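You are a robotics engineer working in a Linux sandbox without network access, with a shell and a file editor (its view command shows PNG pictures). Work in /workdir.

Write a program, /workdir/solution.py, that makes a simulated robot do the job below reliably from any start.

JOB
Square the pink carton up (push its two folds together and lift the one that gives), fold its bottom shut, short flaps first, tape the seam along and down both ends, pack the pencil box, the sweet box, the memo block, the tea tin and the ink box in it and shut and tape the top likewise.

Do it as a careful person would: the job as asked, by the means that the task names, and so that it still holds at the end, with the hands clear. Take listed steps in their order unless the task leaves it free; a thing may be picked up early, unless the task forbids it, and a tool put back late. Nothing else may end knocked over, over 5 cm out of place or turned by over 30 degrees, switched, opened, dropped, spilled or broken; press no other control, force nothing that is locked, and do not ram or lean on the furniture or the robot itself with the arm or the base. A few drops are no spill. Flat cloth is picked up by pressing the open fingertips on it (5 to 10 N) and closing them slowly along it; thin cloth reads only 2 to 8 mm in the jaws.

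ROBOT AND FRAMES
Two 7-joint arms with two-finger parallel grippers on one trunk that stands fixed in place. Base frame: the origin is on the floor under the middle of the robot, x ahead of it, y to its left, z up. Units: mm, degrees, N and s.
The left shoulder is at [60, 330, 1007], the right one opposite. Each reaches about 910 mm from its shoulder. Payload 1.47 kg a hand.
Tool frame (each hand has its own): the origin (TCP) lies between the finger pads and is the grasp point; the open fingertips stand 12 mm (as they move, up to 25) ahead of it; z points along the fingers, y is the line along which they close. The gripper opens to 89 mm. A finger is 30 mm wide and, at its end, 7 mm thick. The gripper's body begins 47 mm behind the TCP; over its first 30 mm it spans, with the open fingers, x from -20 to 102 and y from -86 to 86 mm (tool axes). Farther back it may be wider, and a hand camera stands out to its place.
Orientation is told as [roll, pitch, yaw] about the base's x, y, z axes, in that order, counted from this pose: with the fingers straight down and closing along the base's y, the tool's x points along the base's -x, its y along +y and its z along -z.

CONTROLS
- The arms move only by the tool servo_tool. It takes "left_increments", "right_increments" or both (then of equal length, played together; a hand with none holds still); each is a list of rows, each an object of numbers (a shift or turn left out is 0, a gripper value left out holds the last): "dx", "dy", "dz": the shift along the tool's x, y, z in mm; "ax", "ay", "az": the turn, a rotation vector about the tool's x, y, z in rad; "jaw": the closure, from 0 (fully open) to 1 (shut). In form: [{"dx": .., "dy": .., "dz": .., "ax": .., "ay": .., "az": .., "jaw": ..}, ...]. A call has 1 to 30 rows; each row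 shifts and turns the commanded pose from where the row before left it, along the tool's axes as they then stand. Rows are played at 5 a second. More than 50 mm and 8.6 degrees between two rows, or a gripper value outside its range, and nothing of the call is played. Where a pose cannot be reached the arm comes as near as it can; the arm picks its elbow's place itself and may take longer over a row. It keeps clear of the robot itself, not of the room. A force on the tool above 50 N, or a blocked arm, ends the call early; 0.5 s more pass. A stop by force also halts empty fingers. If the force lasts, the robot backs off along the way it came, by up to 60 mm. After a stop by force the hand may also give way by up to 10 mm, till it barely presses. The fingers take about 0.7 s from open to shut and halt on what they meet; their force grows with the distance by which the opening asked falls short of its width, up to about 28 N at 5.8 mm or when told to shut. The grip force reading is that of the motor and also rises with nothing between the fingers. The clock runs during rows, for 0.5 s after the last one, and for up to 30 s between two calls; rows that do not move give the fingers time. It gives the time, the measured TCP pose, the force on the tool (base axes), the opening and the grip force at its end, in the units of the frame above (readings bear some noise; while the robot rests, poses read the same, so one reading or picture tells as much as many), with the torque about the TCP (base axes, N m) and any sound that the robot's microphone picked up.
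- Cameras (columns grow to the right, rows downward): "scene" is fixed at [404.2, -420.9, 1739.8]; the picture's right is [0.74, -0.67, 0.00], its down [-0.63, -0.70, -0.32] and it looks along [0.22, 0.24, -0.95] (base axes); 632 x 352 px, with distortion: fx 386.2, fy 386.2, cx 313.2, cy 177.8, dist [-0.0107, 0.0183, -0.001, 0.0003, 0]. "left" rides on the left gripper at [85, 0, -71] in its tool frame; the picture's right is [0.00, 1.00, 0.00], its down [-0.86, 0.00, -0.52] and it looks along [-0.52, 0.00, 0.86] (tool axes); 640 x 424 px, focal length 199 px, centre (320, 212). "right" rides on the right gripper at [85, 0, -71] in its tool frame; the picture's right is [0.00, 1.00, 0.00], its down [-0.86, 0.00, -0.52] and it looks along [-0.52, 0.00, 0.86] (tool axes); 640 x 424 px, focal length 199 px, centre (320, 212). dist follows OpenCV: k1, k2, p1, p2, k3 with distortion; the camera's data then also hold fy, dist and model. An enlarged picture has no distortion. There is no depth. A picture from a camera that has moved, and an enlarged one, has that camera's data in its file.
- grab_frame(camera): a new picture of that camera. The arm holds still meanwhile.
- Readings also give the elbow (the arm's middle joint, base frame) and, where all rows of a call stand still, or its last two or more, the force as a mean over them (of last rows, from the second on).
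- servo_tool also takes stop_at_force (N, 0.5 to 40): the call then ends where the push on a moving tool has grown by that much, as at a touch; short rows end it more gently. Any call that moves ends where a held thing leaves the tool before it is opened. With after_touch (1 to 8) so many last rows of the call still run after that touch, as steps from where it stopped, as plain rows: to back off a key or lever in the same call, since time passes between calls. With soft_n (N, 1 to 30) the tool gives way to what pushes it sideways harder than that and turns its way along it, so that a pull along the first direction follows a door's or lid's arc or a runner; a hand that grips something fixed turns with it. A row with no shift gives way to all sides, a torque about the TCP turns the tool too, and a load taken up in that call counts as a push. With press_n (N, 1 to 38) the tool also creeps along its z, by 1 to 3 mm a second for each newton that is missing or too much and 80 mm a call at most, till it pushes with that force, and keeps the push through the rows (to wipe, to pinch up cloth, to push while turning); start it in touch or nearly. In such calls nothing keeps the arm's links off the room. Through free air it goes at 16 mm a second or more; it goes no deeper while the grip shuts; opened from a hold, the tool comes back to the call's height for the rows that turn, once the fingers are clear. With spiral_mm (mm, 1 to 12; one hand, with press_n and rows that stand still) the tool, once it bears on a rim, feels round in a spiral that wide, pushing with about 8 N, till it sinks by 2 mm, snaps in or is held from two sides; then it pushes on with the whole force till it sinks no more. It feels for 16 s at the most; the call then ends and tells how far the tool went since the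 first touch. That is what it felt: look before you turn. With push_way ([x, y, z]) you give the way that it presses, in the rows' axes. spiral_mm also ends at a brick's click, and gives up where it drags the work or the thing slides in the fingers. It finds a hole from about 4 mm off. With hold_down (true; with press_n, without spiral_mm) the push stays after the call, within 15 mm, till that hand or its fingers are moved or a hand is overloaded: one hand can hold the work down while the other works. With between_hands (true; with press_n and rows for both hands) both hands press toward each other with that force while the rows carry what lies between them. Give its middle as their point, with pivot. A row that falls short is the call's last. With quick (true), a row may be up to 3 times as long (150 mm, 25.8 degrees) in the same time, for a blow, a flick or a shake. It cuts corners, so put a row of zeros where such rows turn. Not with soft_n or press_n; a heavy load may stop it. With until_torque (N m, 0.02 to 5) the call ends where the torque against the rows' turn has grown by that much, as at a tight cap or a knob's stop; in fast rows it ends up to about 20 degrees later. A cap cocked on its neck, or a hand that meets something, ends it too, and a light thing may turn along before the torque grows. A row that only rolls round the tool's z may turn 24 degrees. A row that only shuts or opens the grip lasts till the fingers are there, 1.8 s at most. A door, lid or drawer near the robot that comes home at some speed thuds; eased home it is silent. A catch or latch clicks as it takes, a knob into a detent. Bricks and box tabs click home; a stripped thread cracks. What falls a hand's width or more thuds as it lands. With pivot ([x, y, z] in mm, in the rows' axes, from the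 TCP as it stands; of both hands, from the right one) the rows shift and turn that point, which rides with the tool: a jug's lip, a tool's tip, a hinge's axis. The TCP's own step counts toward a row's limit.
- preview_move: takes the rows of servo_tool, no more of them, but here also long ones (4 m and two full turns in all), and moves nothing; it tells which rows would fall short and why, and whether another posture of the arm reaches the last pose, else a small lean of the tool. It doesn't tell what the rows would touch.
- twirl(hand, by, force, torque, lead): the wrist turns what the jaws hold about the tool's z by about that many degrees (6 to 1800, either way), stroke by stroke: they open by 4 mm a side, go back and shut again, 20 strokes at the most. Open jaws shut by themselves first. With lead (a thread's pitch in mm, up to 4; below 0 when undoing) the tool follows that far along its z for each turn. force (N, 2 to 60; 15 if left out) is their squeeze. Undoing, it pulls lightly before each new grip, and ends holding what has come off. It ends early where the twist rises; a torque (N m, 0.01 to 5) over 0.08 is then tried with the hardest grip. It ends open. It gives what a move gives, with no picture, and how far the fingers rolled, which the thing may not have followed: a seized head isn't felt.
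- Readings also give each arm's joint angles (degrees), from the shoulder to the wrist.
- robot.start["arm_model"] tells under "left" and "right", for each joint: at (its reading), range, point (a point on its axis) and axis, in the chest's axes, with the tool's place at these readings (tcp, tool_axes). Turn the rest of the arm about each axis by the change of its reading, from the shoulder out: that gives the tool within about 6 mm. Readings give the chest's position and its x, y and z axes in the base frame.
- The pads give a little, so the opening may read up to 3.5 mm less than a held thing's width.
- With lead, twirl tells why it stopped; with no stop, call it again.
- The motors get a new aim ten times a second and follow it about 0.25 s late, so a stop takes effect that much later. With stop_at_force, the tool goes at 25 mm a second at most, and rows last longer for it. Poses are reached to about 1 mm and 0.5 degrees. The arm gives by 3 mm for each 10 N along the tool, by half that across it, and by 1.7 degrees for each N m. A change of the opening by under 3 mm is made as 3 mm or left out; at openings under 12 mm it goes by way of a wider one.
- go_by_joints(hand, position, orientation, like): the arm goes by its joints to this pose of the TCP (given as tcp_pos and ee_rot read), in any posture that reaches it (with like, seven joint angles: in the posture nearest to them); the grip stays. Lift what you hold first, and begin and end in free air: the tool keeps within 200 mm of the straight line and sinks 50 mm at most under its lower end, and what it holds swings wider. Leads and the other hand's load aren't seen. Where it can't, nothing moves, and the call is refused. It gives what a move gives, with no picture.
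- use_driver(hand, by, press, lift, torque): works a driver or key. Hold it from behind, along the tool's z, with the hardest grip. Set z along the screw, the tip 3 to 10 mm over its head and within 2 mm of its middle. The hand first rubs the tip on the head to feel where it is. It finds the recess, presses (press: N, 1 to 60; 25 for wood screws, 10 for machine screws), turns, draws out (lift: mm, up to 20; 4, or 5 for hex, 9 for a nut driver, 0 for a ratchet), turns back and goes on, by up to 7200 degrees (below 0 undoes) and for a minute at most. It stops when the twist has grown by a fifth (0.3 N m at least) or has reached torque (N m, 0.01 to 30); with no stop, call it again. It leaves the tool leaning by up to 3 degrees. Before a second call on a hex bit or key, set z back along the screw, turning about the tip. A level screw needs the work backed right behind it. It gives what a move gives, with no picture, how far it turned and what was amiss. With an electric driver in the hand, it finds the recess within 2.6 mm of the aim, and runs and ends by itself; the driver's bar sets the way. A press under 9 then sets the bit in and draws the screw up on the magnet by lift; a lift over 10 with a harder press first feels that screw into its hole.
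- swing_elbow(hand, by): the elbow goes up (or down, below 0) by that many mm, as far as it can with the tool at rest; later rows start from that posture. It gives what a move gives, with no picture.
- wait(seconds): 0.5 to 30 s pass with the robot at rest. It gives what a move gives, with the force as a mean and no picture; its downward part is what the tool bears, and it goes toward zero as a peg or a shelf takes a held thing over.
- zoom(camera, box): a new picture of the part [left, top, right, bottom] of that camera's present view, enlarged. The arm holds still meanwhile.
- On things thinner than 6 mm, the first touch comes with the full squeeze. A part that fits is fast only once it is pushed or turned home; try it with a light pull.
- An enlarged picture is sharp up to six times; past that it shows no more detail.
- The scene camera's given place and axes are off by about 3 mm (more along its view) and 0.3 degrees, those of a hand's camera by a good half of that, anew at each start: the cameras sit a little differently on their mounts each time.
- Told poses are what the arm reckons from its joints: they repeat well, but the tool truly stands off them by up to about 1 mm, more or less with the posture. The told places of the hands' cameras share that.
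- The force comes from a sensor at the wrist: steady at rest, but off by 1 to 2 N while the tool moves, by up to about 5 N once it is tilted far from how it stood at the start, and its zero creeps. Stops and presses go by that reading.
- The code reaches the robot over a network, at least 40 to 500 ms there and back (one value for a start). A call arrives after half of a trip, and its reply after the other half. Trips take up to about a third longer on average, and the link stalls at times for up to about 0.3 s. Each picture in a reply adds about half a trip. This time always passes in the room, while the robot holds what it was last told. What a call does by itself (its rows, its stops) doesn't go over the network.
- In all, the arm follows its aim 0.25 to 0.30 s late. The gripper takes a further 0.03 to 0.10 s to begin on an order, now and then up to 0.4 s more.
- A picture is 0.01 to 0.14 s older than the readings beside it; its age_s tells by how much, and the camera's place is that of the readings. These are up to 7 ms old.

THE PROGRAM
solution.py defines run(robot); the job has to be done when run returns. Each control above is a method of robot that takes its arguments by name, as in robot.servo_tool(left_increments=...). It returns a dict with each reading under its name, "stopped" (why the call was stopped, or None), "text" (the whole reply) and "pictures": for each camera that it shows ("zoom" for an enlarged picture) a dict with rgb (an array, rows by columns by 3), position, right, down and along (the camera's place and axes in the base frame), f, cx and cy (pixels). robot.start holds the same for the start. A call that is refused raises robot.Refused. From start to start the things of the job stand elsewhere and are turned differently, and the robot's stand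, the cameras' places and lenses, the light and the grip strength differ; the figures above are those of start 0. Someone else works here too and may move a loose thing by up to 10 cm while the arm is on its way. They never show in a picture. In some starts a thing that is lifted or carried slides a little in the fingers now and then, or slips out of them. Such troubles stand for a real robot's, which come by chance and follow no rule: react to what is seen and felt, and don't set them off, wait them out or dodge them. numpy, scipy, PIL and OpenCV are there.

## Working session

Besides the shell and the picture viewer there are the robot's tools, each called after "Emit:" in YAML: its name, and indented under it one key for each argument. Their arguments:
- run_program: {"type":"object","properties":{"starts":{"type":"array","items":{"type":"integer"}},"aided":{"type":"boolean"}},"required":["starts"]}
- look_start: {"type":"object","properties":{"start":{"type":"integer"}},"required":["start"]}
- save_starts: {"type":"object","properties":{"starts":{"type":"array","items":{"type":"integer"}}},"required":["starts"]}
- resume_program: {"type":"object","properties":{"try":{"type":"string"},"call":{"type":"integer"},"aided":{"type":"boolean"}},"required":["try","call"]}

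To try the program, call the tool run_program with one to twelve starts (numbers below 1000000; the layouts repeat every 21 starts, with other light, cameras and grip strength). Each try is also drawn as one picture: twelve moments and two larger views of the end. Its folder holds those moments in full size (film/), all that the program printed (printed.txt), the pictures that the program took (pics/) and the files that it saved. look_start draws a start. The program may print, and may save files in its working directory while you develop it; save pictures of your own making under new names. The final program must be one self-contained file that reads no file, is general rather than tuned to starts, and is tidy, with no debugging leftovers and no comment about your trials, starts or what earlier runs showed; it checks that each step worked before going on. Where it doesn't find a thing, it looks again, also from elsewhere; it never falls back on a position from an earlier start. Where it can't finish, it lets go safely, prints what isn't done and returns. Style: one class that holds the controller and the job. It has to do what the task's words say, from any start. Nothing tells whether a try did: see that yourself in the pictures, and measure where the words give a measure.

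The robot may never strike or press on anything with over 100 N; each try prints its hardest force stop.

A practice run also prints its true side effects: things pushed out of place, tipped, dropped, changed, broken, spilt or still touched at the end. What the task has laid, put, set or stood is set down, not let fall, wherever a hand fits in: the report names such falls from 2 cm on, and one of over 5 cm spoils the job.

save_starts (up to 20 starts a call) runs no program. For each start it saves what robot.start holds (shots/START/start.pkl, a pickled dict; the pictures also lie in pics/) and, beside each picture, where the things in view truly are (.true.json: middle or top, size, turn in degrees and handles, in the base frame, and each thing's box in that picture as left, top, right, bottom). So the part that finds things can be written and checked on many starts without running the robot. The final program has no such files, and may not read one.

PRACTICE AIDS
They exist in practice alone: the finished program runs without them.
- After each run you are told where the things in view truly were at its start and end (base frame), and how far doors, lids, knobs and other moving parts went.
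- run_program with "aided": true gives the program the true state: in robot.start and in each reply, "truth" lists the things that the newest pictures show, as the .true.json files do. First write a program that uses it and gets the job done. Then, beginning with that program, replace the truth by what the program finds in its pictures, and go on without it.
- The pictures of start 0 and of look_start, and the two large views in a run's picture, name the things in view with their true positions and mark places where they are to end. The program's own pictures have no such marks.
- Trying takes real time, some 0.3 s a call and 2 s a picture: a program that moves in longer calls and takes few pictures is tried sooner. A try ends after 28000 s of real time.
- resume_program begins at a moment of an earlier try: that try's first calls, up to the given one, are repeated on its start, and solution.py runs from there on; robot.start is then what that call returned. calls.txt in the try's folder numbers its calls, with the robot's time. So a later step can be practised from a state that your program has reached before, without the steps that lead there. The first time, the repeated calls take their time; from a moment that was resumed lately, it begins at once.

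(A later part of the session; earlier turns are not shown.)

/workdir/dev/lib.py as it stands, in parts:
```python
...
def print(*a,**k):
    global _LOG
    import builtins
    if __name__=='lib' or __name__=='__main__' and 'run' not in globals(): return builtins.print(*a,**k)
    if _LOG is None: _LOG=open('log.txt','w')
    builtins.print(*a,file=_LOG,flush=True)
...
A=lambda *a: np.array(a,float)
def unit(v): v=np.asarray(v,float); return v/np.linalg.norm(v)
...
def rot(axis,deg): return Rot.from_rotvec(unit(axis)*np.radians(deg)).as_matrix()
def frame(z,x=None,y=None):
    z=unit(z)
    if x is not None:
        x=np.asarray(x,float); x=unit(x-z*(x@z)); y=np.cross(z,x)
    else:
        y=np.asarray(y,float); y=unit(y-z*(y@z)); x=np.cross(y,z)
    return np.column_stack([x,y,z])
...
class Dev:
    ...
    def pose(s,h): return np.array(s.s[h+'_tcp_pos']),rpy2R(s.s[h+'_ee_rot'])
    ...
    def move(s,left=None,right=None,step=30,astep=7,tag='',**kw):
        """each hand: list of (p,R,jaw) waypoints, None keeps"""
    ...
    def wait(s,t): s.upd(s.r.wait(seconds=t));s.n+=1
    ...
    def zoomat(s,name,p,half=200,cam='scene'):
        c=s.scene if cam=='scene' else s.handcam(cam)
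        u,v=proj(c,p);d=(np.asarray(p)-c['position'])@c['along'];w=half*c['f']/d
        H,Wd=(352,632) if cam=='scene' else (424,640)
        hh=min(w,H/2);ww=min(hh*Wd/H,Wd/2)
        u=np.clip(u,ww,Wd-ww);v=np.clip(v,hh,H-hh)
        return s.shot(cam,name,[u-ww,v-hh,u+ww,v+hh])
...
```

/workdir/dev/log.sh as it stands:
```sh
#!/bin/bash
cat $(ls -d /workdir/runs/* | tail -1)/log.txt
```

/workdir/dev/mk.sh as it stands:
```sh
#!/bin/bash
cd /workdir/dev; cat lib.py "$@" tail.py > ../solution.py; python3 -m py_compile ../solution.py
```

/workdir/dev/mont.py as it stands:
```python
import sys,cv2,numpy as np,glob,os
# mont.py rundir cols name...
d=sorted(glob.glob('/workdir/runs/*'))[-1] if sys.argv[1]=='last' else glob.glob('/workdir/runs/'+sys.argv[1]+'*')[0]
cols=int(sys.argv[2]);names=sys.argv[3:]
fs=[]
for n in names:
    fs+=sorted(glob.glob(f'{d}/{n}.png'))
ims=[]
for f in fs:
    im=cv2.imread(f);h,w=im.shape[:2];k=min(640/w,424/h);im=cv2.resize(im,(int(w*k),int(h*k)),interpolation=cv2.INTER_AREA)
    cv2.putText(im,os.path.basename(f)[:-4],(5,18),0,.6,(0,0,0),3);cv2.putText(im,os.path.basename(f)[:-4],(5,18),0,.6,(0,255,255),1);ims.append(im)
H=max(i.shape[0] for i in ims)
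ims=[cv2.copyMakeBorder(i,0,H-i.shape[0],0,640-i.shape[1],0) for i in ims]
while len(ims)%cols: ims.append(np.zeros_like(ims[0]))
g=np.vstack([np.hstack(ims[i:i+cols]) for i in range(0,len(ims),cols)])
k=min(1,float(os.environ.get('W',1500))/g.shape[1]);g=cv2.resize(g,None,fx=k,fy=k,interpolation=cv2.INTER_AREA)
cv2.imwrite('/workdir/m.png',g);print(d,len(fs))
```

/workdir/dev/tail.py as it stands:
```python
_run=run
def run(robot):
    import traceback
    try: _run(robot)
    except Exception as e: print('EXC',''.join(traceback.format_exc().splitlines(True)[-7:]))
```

```bash
cd /workdir && dev/log.sh | cut -c1-260; python3 dev/mont.py last 3 p0 p1 p2 s0 p3 p4 p5
```

```text
[ 613.3 -474.   937.5] [ 612.6 -473.7  938.1]
#1 press3 t=31.4 r p=[613.8 -473.8 938.2] rpy=[-41.3 -39.7 119.4] F=[-0.6 0.1 5.0] T=[-0.12 -0.11 0.06] w=22.0 q=-63,31,37,99,39,66,26 
#2 press6 t=32.6 r p=[614.5 -473.8 937.6] rpy=[-41.7 -39.5 119.6] F=[-1.2 0.1 8.3] T=[-0.14 -0.27 0.02] w=22.0 q=-63,31,37,99,40,66,26 
{'blue tape gun': {'name': 'blue tape gun', 'centre': [657.0, -471.0, 899.0], 'size': [307.0, 125.0, 58.0], 'yaw': 0.0, 'tilt': 90, 'foot_top_z': [736.0, 1063.0], 'handles': [[594.0, -471.0, 971.0]]}}
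#4 pull10 t=33.8 r p=[605.2 -473.6 936.6] rpy=[-42.3 -39.2 120.0] F=[1.5 0.1 5.9] T=[-0.09 -0.57 0.06] w=22.0 q=-64,30,37,101,41,66,24 
#5 pull20 t=34.8 r p=[595.3 -473.9 936.3] rpy=[-42.4 -39.2 120.1] F=[1.2 0.3 6.5] T=[-0.17 -0.58 0.07] w=22.0 q=-65,28,37,103,41,66,22 
#6 pull40 t=36.3 r p=[574.6 -473.2 936.4] rpy=[-42.1 -39.3 119.9] F=[1.3 0.2 5.1] T=[-0.16 -0.51 0.06] w=22.0 q=-67,25,37,107,43,67,20 
#7 pull70 t=38.1 r p=[544.3 -473.8 936.7] rpy=[-42.1 -39.3 120.0] F=[1.3 0.6 5.4] T=[-0.11 -0.52 0.07] w=22.0 q=-70,20,36,112,45,69,17 
{'blue tape gun': {'name': 'blue tape gun', 'centre': [587.0, -470.0, 899.0], 'size': [307.0, 125.0, 58.0], 'yaw': 0.0, 'tilt': 90, 'foot_top_z': [735.0, 1062.0], 'handles': [[524.0, -471.0, 969.0]]}}
#9 pull100 t=40.1 r p=[514.6 -473.2 936.8] rpy=[-41.8 -39.4 119.7] F=[1.2 0.0 4.1] T=[-0.14 -0.41 0.07] w=22.0 q=-73,15,36,117,46,71,14 
{'blue tape gun': {'name': 'blue tape gun', 'centre': [558.0, -470.0, 899.0], 'size': [307.0, 125.0, 58.0], 'yaw': 0.0, 'tilt': 90, 'foot_top_z': [736.0, 1062.0], 'handles': [[494.0, -470.0, 970.0]]}}
#13 lift t=42.2 r p=[508.2 -472.9 945.8] rpy=[-40.2 -40.4 118.7] F=[0.5 0.1 -3.8] T=[-0.05 0.32 0.05] w=22.0 q=-73,14,35,117,46,74,16 
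{'blue tape gun': {'name': 'blue tape gun', 'centre': [550.0, -470.0, 907.0], 'size': [307.0, 125.0, 58.0], 'yaw': 0.0, 'tilt': 90, 'foot_top_z': [742.0, 1071.0], 'handles': [[489.0, -470.0, 979.0]]}}
#15 rot0 t=45.2 r p=[610.7 -473.0 952.9] rpy=[0.3 -48.3 89.7] F=[1.1 -1.0 -3.4] T=[0.01 0.19 0.12] w=22.0 q=-51,42,31,73,22,90,62 
{'blue tape gun': {'name': 'blue tape gun', 'centre': [627.0, -470.0, 898.0], 'size': [307.0, 125.0, 58.0], 'yaw': 110.0, 'tilt': 90, 'foot_top_z': [744.0, 1052.0], 'handles': [[610.0, -470.0, 991.0]]}}
#17 rot-20 t=47.8 r p=[648.6 -473.8 939.4] rpy=[18.3 -46.7 76.3] F=[0.6 -0.7 -4.1] T=[0.05 0.1 0.06] w=22.0 q=-34,71,28,21,16,115,81 
   >> right hand out of reach, approached as far as the arm can: row 5 (row 5: the arm is stretched; short by 8.0 mm and 2.0 degrees)
{'blue tape gun': {'name': 'blue tape gun', 'centre': [654.0, -470.0, 882.0], 'size': [307.0, 125.0, 58.0], 'yaw': 178.0, 'tilt': 90, 'foot_top_z': [718.0, 1045.0], 'handles': [[657.0, -471.0, 977.0]]}}
/workdir/runs/017_start7 7
```

View /workdir/m.png

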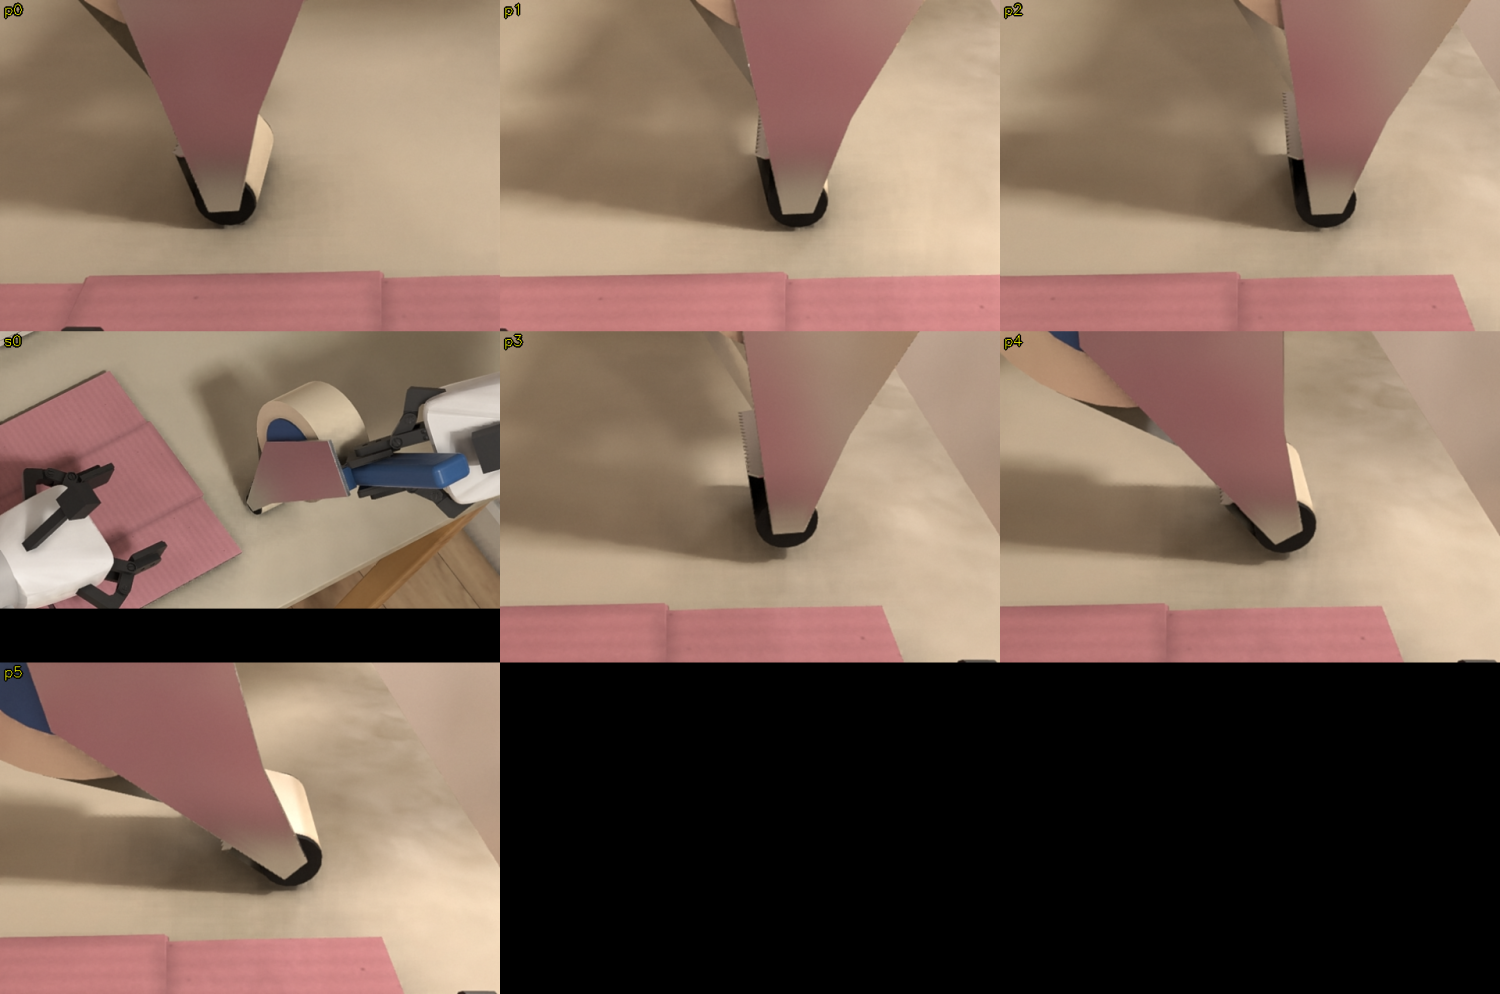

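```bash
cd /workdir && cat > dev/e10.py <<'EOF'
def gunR(s,lam):
    t=np.radians(lam);u=-np.cos(t)*Z-np.sin(t)*s;w=np.cross(Z,s);return np.column_stack([u,np.cross(w,u),w])
def run(robot):
    d=Dev(robot)
    gam=np.radians(42)
    Rg=frame(A(np.sin(gam),0,-np.cos(gam)),x=X);pg=A(40,0,4)
    s=-X
    def T(c,lam):
        Gw=gunR(s,lam);return (c+Gw@(pg-A(234,-35,0)),Gw@Rg)
    c0=A(680,-470,752)
    def pic(n,c):
        d.zoomat(n,c,90,'left')
        print({k:v for k,v in d.truth.items() if 'tape' in k and 'gun' not in k})
    Rl=frame(-Y-.25*Z,x=Z)
    d.move(right=T(c0+40*Z,30),left=(A(680,-120,830),Rl))
    c0=A(720,-300,765)
    d.move(right=T(c0+20*Z,30))
    d.move(right=T(c0-10*Z,30),step=2,stop_at_force=3)
    c0=c0+(d.pose('right')[0][2]-T(c0,30)[0][2])*Z;print(c0)
    d.move(right=T(c0-5*Z,30),step=1,tag='press5');pic('p0',c0)
    for k in (10,20,40,70):
        d.move(right=T(c0-5*Z+s*k,30),step=5,tag=f'pull{k}')
    pic('p1',c0+s*40)
    d.move(right=T(c0-5*Z+s*100,30),step=5,tag='pull100');pic('p2',c0+s*60)
    d.zoomat('s0',c0+s*50,150)
    d.move(right=T(c0+8*Z+s*105,30),step=3,tag='lift');pic('p3',c0+s*90)
    d.move(right=T(c0+8*Z+s*105,0),step=10,astep=3,tag='rot0');pic('p4',c0+s*90)
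    d.move(right=T(c0+8*Z+s*105,-15),step=10,astep=3,tag='rot-20');pic('p5',c0+s*90)
    d.move(right=T(c0+38*Z+s*115,-15),step=5,astep=3,tag='up');pic('p6',c0+s*90)
    d.zoomat('s1',c0+s*50,150)
EOF
dev/mk.sh e10.py
```

```text
(no output)
```

Emit:
resume_program:
  try: "016_start7"
  call: 19
  aided: true

```text
start 7: the program ran to its end; ended at 56 s after 23 calls; force stops 0; side effects: parcel gun is still touched; picture: runs/018_start7/film.png
truly, at the start (base frame, mm): pink carton middle [667.0, -148.0, 742.0], turned -88.0 degrees; pencil box middle [769.0, 140.0, 751.0], turned -76.0 degrees; pink carton inside top [622.0, -149.0, 818.0], turned -88.0 degrees; sweet box middle [584.0, 42.0, 753.0], turned 152.0 degrees; memo block middle [712.0, 270.0, 755.0], turned -30.0 degrees; tea tin middle [596.0, 161.0, 759.0], turned -148.0 degrees; ink box middle [684.0, 148.0, 760.0], turned -116.0 degrees; pink carton back bottom flap middle [582.0, -301.0, 751.0], turned to 0.0 degrees (shut 90.0, open 0.0); pink carton back wall middle [671.0, -298.0, 751.0], turned to 178.0 degrees (shut 90.0, open 0.0); pink carton front bottom flap middle [578.0, -151.0, 742.0], turned to 0.0 degrees (shut 90.0, open 0.0); pink carton left bottom flap middle [581.0, -120.0, 748.0], turned to 0.0 degrees (shut 90.0, open 0.0); pink carton back top flap middle [760.0, -295.0, 751.0], turned to 0.0 degrees (shut 90.0, open 0.0); pink carton left wall middle [666.0, -118.0, 748.0], turned to 2.0 degrees (shut 90.0, open 0.0); blue tape gun middle [668.0, -523.0, 769.0], turned 2.0 degrees; pink carton front top flap middle [755.0, -145.0, 742.0], turned to 0.0 degrees (shut 90.0, open 0.0); pink carton left top flap middle [751.0, -115.0, 748.0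], turned to 0.0 degrees (shut 90.0, open 0.0)
truly, at the end (base frame, mm): pink carton middle [667.0, -148.0, 742.0], turned -88.0 degrees; pencil box middle [769.0, 140.0, 751.0], turned -76.0 degrees; pink carton inside top [622.0, -149.0, 818.0], turned -88.0 degrees; sweet box middle [584.0, 42.0, 753.0], turned 152.0 degrees; memo block middle [712.0, 270.0, 755.0], turned -30.0 degrees; ink box middle [684.0, 148.0, 760.0], turned -116.0 degrees; blue tape gun middle [691.0, -301.0, 924.0], turned 179.0 degrees; pink carton left wall middle [666.0, -118.0, 748.0], turned to 2.0 degrees (shut 90.0, open 0.0); pink carton left top flap middle [751.0, -115.0, 748.0], turned to 0.0 degrees (shut 90.0, open 0.0); pink carton front top flap middle [755.0, -145.0, 742.0], turned to -0.0 degrees (shut 90.0, open 0.0); pink carton left bottom flap middle [581.0, -120.0, 748.0], turned to 0.0 degrees (shut 90.0, open 0.0); pink carton front bottom flap middle [578.0, -151.0, 742.0], turned to -0.0 degrees (shut 90.0, open 0.0); pink carton back wall middle [671.0, -298.0, 751.0], turned to 178.0 degrees (shut 90.0, open 0.0); pink carton back top flap middle [760.0, -295.0, 751.0], turned to 0.0 degrees (shut 90.0, open 0.0); pink carton back bottom flap middle [582.0, -301.0, 751.0], turned to 0.0 degrees (shut 90.0, open 0.0); leaflet middle [985.0, -263.0, 873.0], turned -90.0 degrees
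truly, parts that move: pink carton back bottom flap turns from 90 (shut) to 0 (open) degrees: 0 at the start, 0 to 0 on the way, 0 at the end; pink carton back wall turns from 90 (shut) to 0 (open) degrees: 178 at the start, 178 to 178 on the way, 178 at the end; pink carton front bottom flap turns from 90 (shut) to 0 (open) degrees: 0 at the start, 0 to 0 on the way, -0 at the end; pink carton left bottom flap turns from 90 (shut) to 0 (open) degrees: 0 at the start, 0 to 0 on the way, 0 at the end; pink carton back top flap turns from 90 (shut) to 0 (open) degrees: 0 at the start, 0 to 0 on the way, 0 at the end; pink carton left wall turns from 90 (shut) to 0 (open) degrees: 2 at the start, 2 to 2 on the way, 2 at the end; pink carton front top flap turns from 90 (shut) to 0 (open) degrees: 0 at the start, 0 to 0 on the way, -0 at the end; pink carton left top flap turns from 90 (shut) to 0 (open) degrees: 0 at the start, 0 to 0 on the way, 0 at the end
```

```bash
cd /workdir && dev/log.sh | cut -c1-260; python3 dev/mont.py last 3 p0 p1 p2 s0 p3 p4 p5 p6 s1
```

```text
#1  t=32.1 l p=[680.0 -120.3 829.8] rpy=[-0.6 76.0 89.5] F=[0.2 0.9 0.2] T=[-0.01 -0.01 0.0] w=88.8 q=-15,97,80,70,-11,32,-89 
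#1  t=32.1 r p=[613.2 -473.5 977.5] rpy=[-40.7 -40.4 119.0] F=[0.3 0.0 -3.7] T=[-0.05 0.32 0.05] w=22.0 q=-63,28,37,96,40,70,30 
#2  t=34.0 r p=[653.6 -304.7 969.6] rpy=[-40.2 -40.4 118.6] F=[0.4 -0.3 -3.5] T=[-0.1 0.33 0.08] w=22.0 q=-51,24,44,107,48,52,35 
#3  t=36.9 r p=[653.6 -303.8 950.5] rpy=[-40.5 -40.4 118.9] F=[0.5 -0.1 -1.8] T=[-0.04 0.19 0.06] w=22.0 q=-51,26,44,108,48,50,33 stopped in row 12 (right hand): the force on 
[ 720. -300.  765.]
#4 press5 t=38.8 r p=[653.2 -303.7 949.1] rpy=[-41.6 -39.8 119.6] F=[-0.6 -0.4 5.0] T=[-0.01 -0.09 0.03] w=22.0 q=-51,25,44,108,49,49,31 
{}
#6 pull10 t=40.0 r p=[643.9 -304.8 948.5] rpy=[-42.0 -39.6 119.7] F=[1.4 -0.1 3.5] T=[-0.01 -0.32 0.05] w=22.0 q=-52,24,45,111,51,49,29 
#7 pull20 t=41.0 r p=[634.2 -304.8 948.5] rpy=[-42.0 -39.5 119.8] F=[1.3 -0.1 3.6] T=[0.0 -0.35 0.02] w=22.0 q=-54,22,45,113,52,50,28 
#8 pull40 t=42.5 r p=[613.5 -304.3 948.8] rpy=[-41.9 -39.6 119.7] F=[1.1 0.0 4.0] T=[0.08 -0.3 0.09] w=22.0 q=-56,18,46,117,55,51,26 
#9 pull70 t=44.3 r p=[583.5 -304.0 948.7] rpy=[-41.8 -39.7 119.7] F=[1.3 0.1 3.0] T=[0.08 -0.27 0.08] w=22.0 q=-59,12,46,123,59,55,22 
{}
#11 pull100 t=46.3 r p=[552.9 -304.5 948.7] rpy=[-41.8 -39.7 119.6] F=[1.1 0.0 3.5] T=[0.05 -0.31 0.03] w=22.0 q=-61,5,46,128,64,59,18 
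{}
#15 lift t=48.4 r p=[547.5 -303.2 959.5] rpy=[-40.4 -40.1 118.8] F=[0.3 0.1 -3.8] T=[-0.05 0.32 0.04] w=22.0 q=-62,2,45,128,63,61,21 
{}
#17 rot0 t=51.4 r p=[650.0 -304.3 967.4] rpy=[-0.2 -47.8 90.0] F=[0.5 -0.3 -4.1] T=[0.02 0.16 0.05] w=22.0 q=-42,35,38,85,26,74,72 
{}
#19 rot-20 t=53.4 r p=[698.7 -303.9 952.8] rpy=[21.3 -45.8 74.2] F=[0.2 -0.9 -3.6] T=[0.02 0.01 0.0] w=22.0 q=-26,60,33,43,18,97,92 
{}
#21 up t=55.6 r p=[689.5 -303.1 982.1] rpy=[22.0 -45.8 73.7] F=[0.4 -1.0 -4.1] T=[0.08 0.06 0.03] w=22.0 q=-27,57,33,44,19,98,93 
{}
/workdir/runs/018_start7 9
```

View /workdir/m.png

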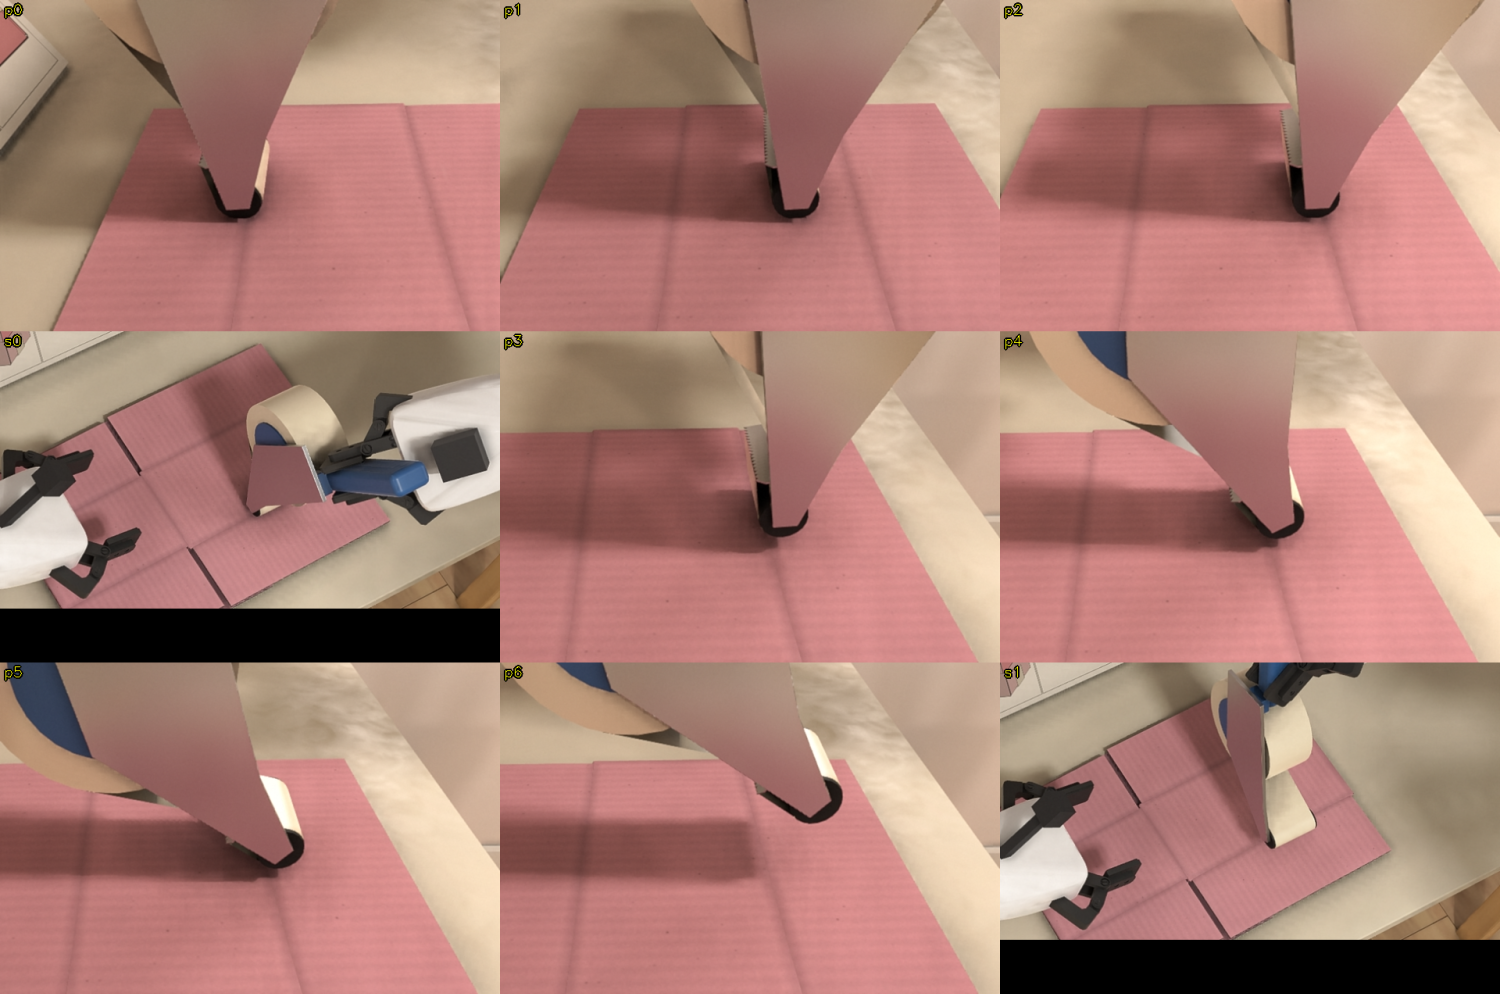

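```bash
cd /workdir && cat > dev/e10.py <<'EOF'
def gunR(s,lam):
    t=np.radians(lam);u=-np.cos(t)*Z-np.sin(t)*s;w=np.cross(Z,s);return np.column_stack([u,np.cross(w,u),w])
def run(robot):
    d=Dev(robot)
    gam=np.radians(42)
    Rg=frame(A(np.sin(gam),0,-np.cos(gam)),x=X);pg=A(40,0,4)
    def T(c,lam,s=-X):
        Gw=gunR(s,lam);return (c+Gw@(pg-A(234,-35,0)),Gw@Rg)
    c0=A(680,-470,752)
    Rl=frame(-Y-.25*Z,x=Z)
    d.move(right=T(c0+40*Z,30),left=(A(700,0,900),Rl))
    def stroke(n,c0,lam,s,dz,L):
        d.move(right=T(c0+20*Z,lam,s))
        d.move(right=T(c0-dz*Z,lam,s),step=3,tag='press');d.wait(1)
        d.move(right=T(c0-dz*Z+s*L,lam,s),step=5,tag='pull')
        d.zoomat(n,c0+s*L/2,120)
        d.move(right=T(c0+20*Z+s*L,lam,s),step=5,tag='lift')
    stroke('a',A(790,-300,765),30,-X,10,60)
    stroke('b',A(760,-300,765),55,-X,10,60)
    stroke('c',A(700,-300,765),55,-X,10,-60)
    stroke('d',A(620,-300,765),5,-X,5,60)
    stroke('e',A(620,-300,765),-15,-X,5,60)
    d.move(right=T(A(600,-380,800),30))
    stroke('f',A(560,-380,765),30,unit(Y-X),8,40)
    d.move(right=T(A(700,-500,850),30))
    d.zoomat('g',A(660,-300,750),150)
EOF
dev/mk.sh e10.py
```

```text
(no output)
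```

Emit:
resume_program:
  try: "016_start7"
  call: 19
  aided: true

```text
start 7: the program ran to its end; ended at 104 s after 41 calls; force stops 0; side effects: parcel gun is still touched; picture: runs/019_start7/film.png
truly, at the start (base frame, mm): pink carton middle [667.0, -148.0, 742.0], turned -88.0 degrees; pencil box middle [769.0, 140.0, 751.0], turned -76.0 degrees; pink carton inside top [622.0, -149.0, 818.0], turned -88.0 degrees; sweet box middle [584.0, 42.0, 753.0], turned 152.0 degrees; memo block middle [712.0, 270.0, 755.0], turned -30.0 degrees; tea tin middle [596.0, 161.0, 759.0], turned -148.0 degrees; ink box middle [684.0, 148.0, 760.0], turned -116.0 degrees; pink carton back bottom flap middle [582.0, -301.0, 751.0], turned to 0.0 degrees (shut 90.0, open 0.0); pink carton back wall middle [671.0, -298.0, 751.0], turned to 178.0 degrees (shut 90.0, open 0.0); pink carton front bottom flap middle [578.0, -151.0, 742.0], turned to 0.0 degrees (shut 90.0, open 0.0); pink carton left bottom flap middle [581.0, -120.0, 748.0], turned to 0.0 degrees (shut 90.0, open 0.0); pink carton back top flap middle [760.0, -295.0, 751.0], turned to 0.0 degrees (shut 90.0, open 0.0); pink carton left wall middle [666.0, -118.0, 748.0], turned to 2.0 degrees (shut 90.0, open 0.0); blue tape gun middle [668.0, -523.0, 769.0], turned 2.0 degrees; pink carton front top flap middle [755.0, -145.0, 742.0], turned to 0.0 degrees (shut 90.0, open 0.0); pink carton left top flap middle [751.0, -115.0, 748.0], turned to 0.0 degrees (shut 90.0, open 0.0)
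truly, at the end (base frame, mm): pink carton middle [667.0, -148.0, 742.0], turned -88.0 degrees; pink carton inside top [622.0, -149.0, 818.0], turned -88.0 degrees; sweet box middle [584.0, 42.0, 753.0], turned 152.0 degrees; tea tin middle [596.0, 161.0, 759.0], turned -148.0 degrees; ink box middle [684.0, 148.0, 760.0], turned -116.0 degrees; blue tape gun middle [676.0, -500.0, 995.0], turned 2.0 degrees; pink carton left wall middle [666.0, -118.0, 748.0], turned to 2.0 degrees (shut 90.0, open 0.0); pink carton left top flap middle [751.0, -115.0, 748.0], turned to 0.0 degrees (shut 90.0, open 0.0); pink carton front top flap middle [755.0, -145.0, 742.0], turned to 0.0 degrees (shut 90.0, open 0.0); pink carton left bottom flap middle [581.0, -120.0, 748.0], turned to 0.0 degrees (shut 90.0, open 0.0); pink carton front bottom flap middle [578.0, -151.0, 742.0], turned to 0.0 degrees (shut 90.0, open 0.0); pink carton back wall middle [671.0, -298.0, 751.0], turned to 178.0 degrees (shut 90.0, open 0.0); pink carton back top flap middle [760.0, -295.0, 751.0], turned to 0.4 degrees (shut 90.0, open 0.0); pink carton right bottom flap middle [587.0, -330.0, 744.0], turned to -0.0 degrees (shut 90.0, open 0.0); pink carton right wall middle [672.0, -328.0, 744.0], turned to 2.0 degrees (shut 90.0, open 0.0); pink carton back bottom flap middle [582.0, -300.0, 751.0], turned to 0.4 degrees (shut 90.0, open 0.0)
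truly, parts that move: pink carton back bottom flap turns from 90 (shut) to 0 (open) degrees: 0 at the start, 0 to 0.5 on the way, 0.4 at the end; pink carton back wall turns from 90 (shut) to 0 (open) degrees: 178 at the start, 178 to 178 on the way, 178 at the end; pink carton front bottom flap turns from 90 (shut) to 0 (open) degrees: 0 at the start, 0 to 0 on the way, 0 at the end; pink carton left bottom flap turns from 90 (shut) to 0 (open) degrees: 0 at the start, 0 to 0 on the way, 0 at the end; pink carton back top flap turns from 90 (shut) to 0 (open) degrees: 0 at the start, 0 to 0.5 on the way, 0.4 at the end; pink carton left wall turns from 90 (shut) to 0 (open) degrees: 2 at the start, 2 to 2 on the way, 2 at the end; pink carton front top flap turns from 90 (shut) to 0 (open) degrees: 0 at the start, 0 to 0 on the way, 0 at the end; pink carton left top flap turns from 90 (shut) to 0 (open) degrees: 0 at the start, 0 to 0 on the way, 0 at the end
```

```bash
cd /workdir && dev/log.sh | cut -c1-200; python3 dev/mont.py last 3 a b c d e f g
```

```text
#1  t=33.6 l p=[700.1 -0.1 899.9] rpy=[0.8 75.9 90.7] F=[-0.2 1.0 0.2] T=[-0.02 -0.02 0.04] w=88.8 q=-31,89,81,78,-10,42,-86 
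#1  t=33.6 r p=[613.1 -474.0 977.5] rpy=[-40.2 -40.1 118.6] F=[0.3 0.1 -3.8] T=[-0.06 0.32 0.04] w=22.0 q=-63,28,37,96,40,70,30 
#2  t=35.8 r p=[723.3 -303.8 970.5] rpy=[-40.2 -40.2 118.6] F=[0.2 0.5 -3.6] T=[-0.1 0.3 0.03] w=22.0 q=-40,36,38,89,39,52,43 
#3 press t=38.4 r p=[724.4 -304.0 947.9] rpy=[-42.0 -39.5 119.7] F=[-0.9 -0.5 7.2] T=[0.02 -0.22 0.03] w=22.0 q=-42,38,40,91,39,49,40 
#5 pull t=43.0 r p=[665.3 -303.9 947.0] rpy=[-42.5 -39.2 120.0] F=[1.4 -0.2 5.3] T=[0.04 -0.52 0.04] w=22.0 q=-50,28,44,106,48,48,31 
#8 lift t=45.2 r p=[663.2 -304.4 971.8] rpy=[-40.4 -40.3 118.8] F=[0.4 0.0 -3.8] T=[-0.06 0.33 0.07] w=22.0 q=-50,25,44,105,46,52,36 
#9  t=46.6 r p=[620.6 -303.1 926.3] rpy=[-64.0 -25.9 131.8] F=[0.6 0.4 -3.5] T=[-0.07 0.44 0.11] w=22.0 q=-66,24,57,124,76,42,-13 
#10 press t=49.2 r p=[621.5 -304.0 898.0] rpy=[-66.1 -24.4 132.7] F=[0.0 0.2 3.2] T=[-0.02 -0.49 0.0] w=22.0 q=-65,29,55,124,78,39,-21 
#12 pull t=53.9 r p=[561.6 -304.5 897.5] rpy=[-66.3 -24.2 132.8] F=[1.3 0.2 3.3] T=[0.0 -0.69 0.0] w=22.0 q=-74,18,58,136,85,47,-26 
#14 lift t=55.9 r p=[561.3 -303.4 924.9] rpy=[-64.6 -25.4 132.1] F=[0.2 0.5 -3.7] T=[-0.09 0.41 0.01] w=22.0 q=-76,11,60,136,84,52,-19 
#15  t=56.7 r p=[561.5 -303.4 924.9] rpy=[-64.6 -25.5 132.1] F=[0.4 0.6 -3.7] T=[-0.1 0.41 0.02] w=22.0 q=-75,11,60,135,84,52,-19 
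#16 press t=59.3 r p=[562.4 -304.2 897.7] rpy=[-66.4 -24.3 132.9] F=[-0.1 0.5 3.9] T=[0.01 -0.58 -0.01] w=22.0 q=-74,19,59,135,84,47,-26 
#18 pull t=64.0 r p=[621.8 -304.1 897.6] rpy=[-66.2 -24.4 132.9] F=[-0.4 0.6 3.6] T=[0.01 -0.51 0.0] w=22.0 q=-64,29,54,124,79,40,-21 
#20 lift t=66.0 r p=[621.7 -304.3 925.0] rpy=[-64.6 -25.4 132.1] F=[0.4 0.6 -3.7] T=[-0.1 0.42 0.01] w=22.0 q=-65,24,55,124,77,42,-14 
#21  t=68.3 r p=[638.7 -304.1 981.1] rpy=[-7.7 -47.7 95.7] F=[0.5 -0.6 -3.8] T=[0.02 0.19 0.07] w=22.0 q=-44,29,38,92,32,71,66 
#22 press t=70.8 r p=[639.7 -304.0 962.1] rpy=[-7.1 -47.9 95.2] F=[0.2 -0.8 7.8] T=[0.13 0.43 0.07] w=22.0 q=-45,31,39,93,30,69,65 
#24 pull t=75.4 r p=[580.9 -304.4 961.4] rpy=[-7.8 -48.1 95.7] F=[1.8 -0.6 7.9] T=[0.2 0.11 0.05] w=22.0 q=-52,20,41,107,37,68,58 
#26 lift t=77.2 r p=[579.3 -303.9 981.0] rpy=[-7.0 -47.8 95.1] F=[0.5 -0.5 -4.2] T=[0.05 0.19 0.06] w=22.0 q=-52,18,41,106,38,71,59 
#27  t=79.1 r p=[704.6 -303.8 961.2] rpy=[22.0 -45.6 74.0] F=[0.3 -0.3 -3.9] T=[-0.01 0.04 0.03] w=22.0 q=-22,67,32,28,17,104,95 
#28 press t=81.5 r p=[702.6 -304.1 942.2] rpy=[23.6 -45.9 72.6] F=[0.7 -1.4 5.4] T=[0.15 0.75 0.05] w=22.0 q=-23,65,32,34,18,101,93 
#30 pull t=86.1 r p=[645.1 -304.3 941.6] rpy=[23.7 -45.9 72.6] F=[1.6 -1.1 5.7] T=[0.19 0.73 0.07] w=22.0 q=-36,46,35,71,21,87,86 
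#32 lift t=87.9 r p=[644.6 -303.5 962.1] rpy=[22.3 -45.8 73.7] F=[0.2 -0.9 -4.1] T=[0.05 0.05 0.0] w=22.0 q=-36,44,35,70,22,88,87 
#33  t=90.2 r p=[534.0 -382.8 984.5] rpy=[-40.0 -40.4 118.4] F=[0.2 0.2 -4.2] T=[-0.01 0.28 0.04] w=22.0 q=-68,3,40,122,55,71,21 
#34  t=92.4 r p=[510.1 -334.9 969.8] rpy=[-40.2 -40.2 73.8] F=[0.2 1.5 -3.6] T=[0.01 0.29 -0.15] w=22.0 q=-58,-36,49,153,103,45,38 
#35 press t=95.0 r p=[510.7 -335.5 946.2] rpy=[-41.6 -39.9 74.7] F=[-0.5 1.7 4.4] T=[-0.22 -0.09 -0.14] w=22.0 q=-60,-32,52,154,109,43,30 
#37 pull t=98.8 r p=[482.5 -307.1 946.1] rpy=[-41.8 -39.8 74.6] F=[0.3 0.7 3.7] T=[-0.4 -0.23 -0.2] w=22.0 q=-51,-41,51,160,112,43,35 
#39 lift t=100.8 r p=[482.2 -306.6 970.8] rpy=[-40.3 -40.1 73.7] F=[0.1 1.5 -3.7] T=[0.0 0.27 -0.15] w=22.0 q=-49,-44,46,159,104,44,43 
#40  t=103.4 r p=[633.4 -502.9 1033.2] rpy=[-40.5 -39.9 118.7] F=[0.4 0.1 -3.5] T=[-0.09 0.34 0.05] w=22.0 q=-61,32,36,82,36,78,37 
/workdir/runs/019_start7 7
```

View /workdir/m.png

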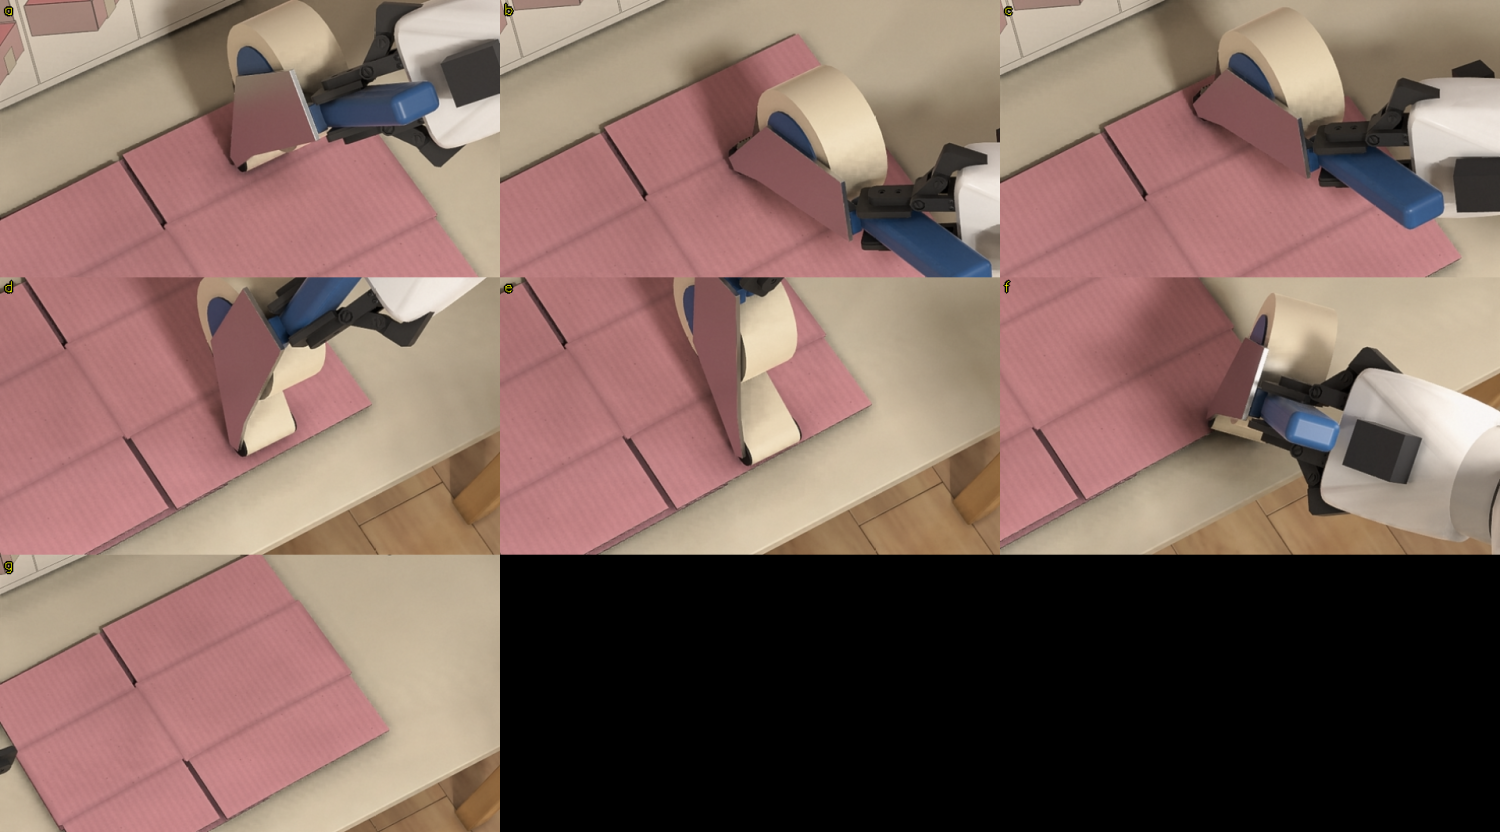

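```bash
cd /workdir
cat > dev/lay.py <<'EOF'
import json,glob,numpy as np,cv2,sys
sys.path.insert(0,'/workdir/dev')
from lib import *
def things(n):
    T={}
    for f in glob.glob(f'/workdir/shots/{n}/pics/*.true.json'):
        for t in json.load(open(f))['things']: T[t['name']]=t
    return T
def poly(t,size=None):
    c=A(*t['centre'][:2]);s=size or t['size'];R=rot(Z,t['yaw'])[:2,:2]
    return np.array([c+R@A(i*s[0]/2,j*s[1]/2) for i,j in((1,1),(1,-1),(-1,-1),(-1,1))])
if __name__=='__main__':
    tiles=[]
    for n in range(20):
        T=things(n);im=np.full((330,600,3),255,np.uint8)
        px=lambda P:np.int32(np.c_[(450-P[:,1])*.48,(1060-P[:,0])*.48])
        c=T['pink carton'];a=rot(Z,c['yaw'])[:2,0];b=rot(Z,c['yaw'])[:2,1];o=A(*c['centre'][:2])
        P=np.array([o+a*u+b*v for u,v in((-105,-125),(255,-125),(255,125),(-105,125))])
        cv2.fillPoly(im,[px(P)],(200,160,255))
        for k,t in T.items():
            if 'carton' in k or 'centre' not in t: continue
            cv2.polylines(im,[px(poly(t))],True,(0,0,0),1)
        L=o-a*125
        cv2.circle(im,tuple(px(A([60,330]).reshape(1,2))[0]),int(715*.48),(255,0,0));cv2.circle(im,tuple(px(A([60,-330]).reshape(1,2))[0]),int(715*.48),(0,0,255))
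        cv2.line(im,tuple(px(A(480,450).reshape(1,2))[0]),tuple(px(A(480,-800).reshape(1,2))[0]),(0,150,0))
        cv2.putText(im,str(n),(5,20),0,.7,(0,0,0),2);cv2.rectangle(im,(0,0),(599,329),(0,0,0))
        print(n,o,c['yaw'],'Lreach',round(np.linalg.norm(L-A(60,330))),'gun',T.get('blue tape gun',{}).get('handles'),T.get('blue tape gun',{}).get('yaw'),[k for k in T if 'carton' not in k and k not in('blue tape gun','pencil box','sweet box','memo block','tea tin','ink box')])
        tiles.append(im)
    g=np.vstack([np.hstack(tiles[i:i+4]) for i in range(0,20,4)]);cv2.imwrite('/workdir/m.png',cv2.resize(g,None,fx=.75,fy=.75,interpolation=cv2.INTER_AREA))
EOF
python3 dev/lay.py
```

```text
0 [ 647. -247.] -104.0 Lreach 767 gun None None []
1 [ 715. -222.] -104.0 Lreach 809 gun None None []
2 [630. -36.] -84.0 Lreach 607 gun None None []Traceback (most recent call last):
  File "/workdir/dev/lay.py", line 17, in <module>
    c=T['pink carton'];a=rot(Z,c['yaw'])[:2,0];b=rot(Z,c['yaw'])[:2,1];o=A(*c['centre'][:2])
      ~^^^^^^^^^^^^^^^
KeyError: 'pink carton'
```

View /workdir/m.png

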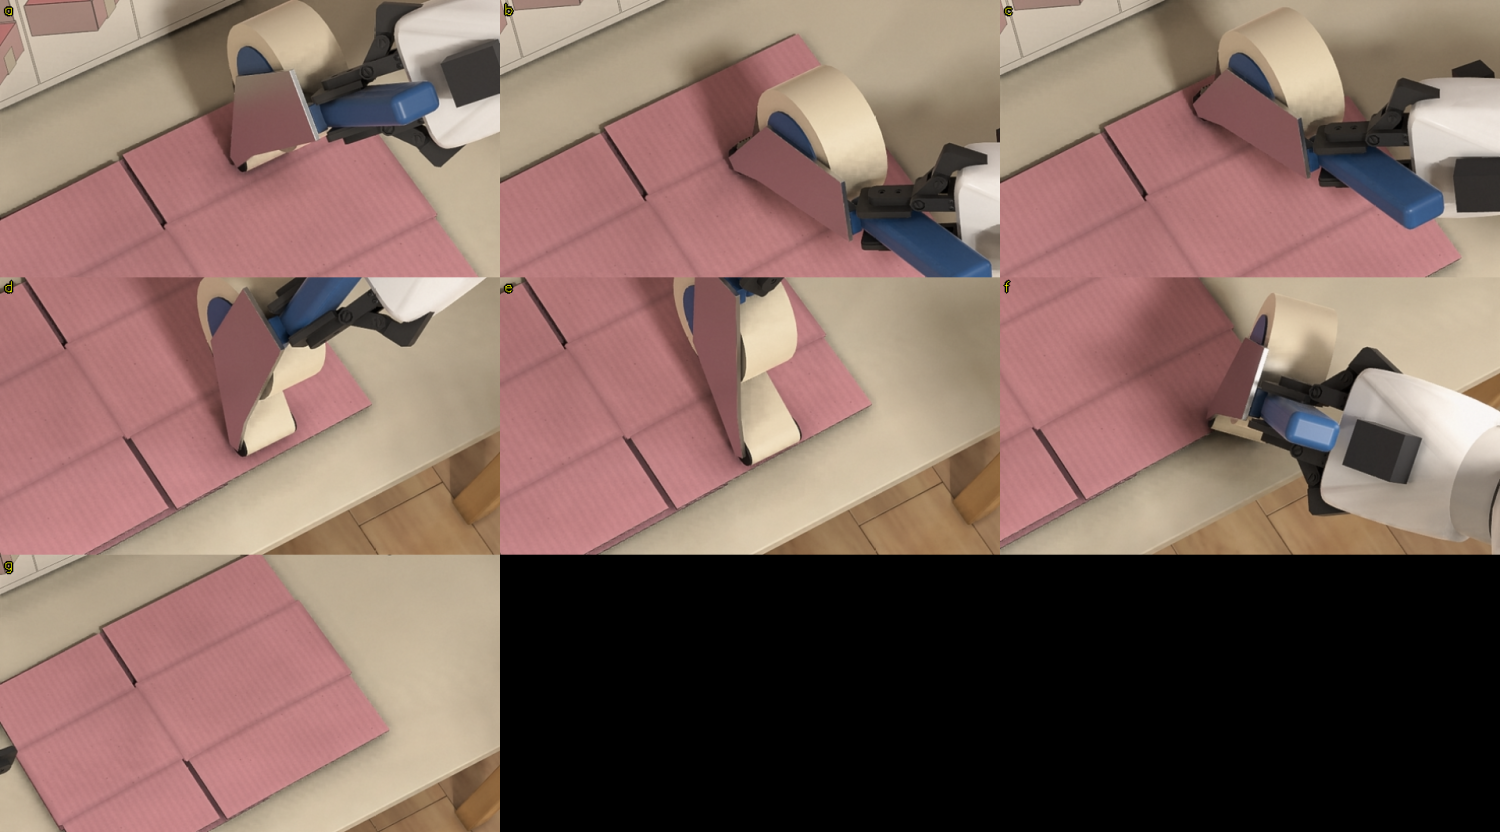

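```bash
cd /workdir && python3 - <<'EOF'
import sys;sys.path.insert(0,'dev')
from lay import *
for n in range(20):
    T=things(n);print(n,[k for k in T if 'flap' not in k and 'wall' not in k])
print(things(0)[[k for k in things(0) if 'gun' in k or 'disp' in k][0]])
EOF
```

```text
0 ['pink carton', 'pencil box', 'pink carton inside', 'sweet box', 'memo block', 'tea tin', 'ink box']
1 ['pink carton', 'pencil box', 'pink carton inside', 'sweet box', 'memo block', 'tea tin', 'ink box']
2 ['pink carton', 'pencil box', 'pink carton inside', 'sweet box', 'memo block', 'tea tin', 'ink box']
3 ['pencil box', 'pink carton inside', 'sweet box', 'memo block', 'tea tin', 'ink box']
4 ['pink carton', 'pencil box', 'pink carton inside', 'sweet box', 'memo block', 'tea tin', 'ink box', 'tea strainer']
5 ['pencil box', 'pink carton inside', 'sweet box', 'memo block', 'tea tin', 'ink box', 'blue tape gun']
6 ['pink carton', 'pencil box', 'pink carton inside', 'sweet box', 'memo block', 'tea tin', 'ink box']
7 ['pink carton', 'pencil box', 'pink carton inside', 'sweet box', 'memo block', 'tea tin', 'ink box', 'blue tape gun']
8 ['pink carton', 'pencil box', 'pink carton inside', 'sweet box', 'memo block', 'tea tin', 'ink box']
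9 ['pink carton', 'pencil box', 'pink carton inside', 'sweet box', 'memo block', 'tea tin', 'ink box']
10 ['pencil box', 'pink carton inside', 'sweet box', 'memo block', 'tea tin', 'ink box', 'tea strainer']
11 ['pink carton', 'pencil box', 'pink carton inside', 'sweet box', 'memo block', 'tea tin', 'ink box']
12 ['pink carton', 'pencil box', 'pink carton inside', 'sweet box', 'memo block', 'tea tin', 'ink box', 'blue tape gun']
13 ['pink carton', 'pencil box', 'pink carton inside', 'sweet box', 'memo block', 'tea tin', 'ink box']
14 ['pencil box', 'pink carton inside', 'sweet box', 'memo block', 'tea tin', 'ink box']
15 ['pink carton', 'pencil box', 'pink carton inside', 'sweet box', 'memo block', 'tea tin', 'ink box', 'blue tape gun']
16 ['pencil box', 'pink carton inside', 'sweet box', 'memo block', 'tea tin', 'ink box']
17 ['pencil box', 'pink carton inside', 'sweet box', 'memo block', 'tea tin', 'ink box']
18 ['pink carton', 'pencil box', 'pink carton inside', 'sweet box', 'memo block', 'tea tin', 'ink box', 'blue tape gun']
19 ['pink carton', 'pencil box', 'pink carton inside', 'sweet box', 'memo block', 'tea tin', 'ink box']Traceback (most recent call last):
  File "<stdin>", line 5, in <module>
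IndexError: list index out of range
```

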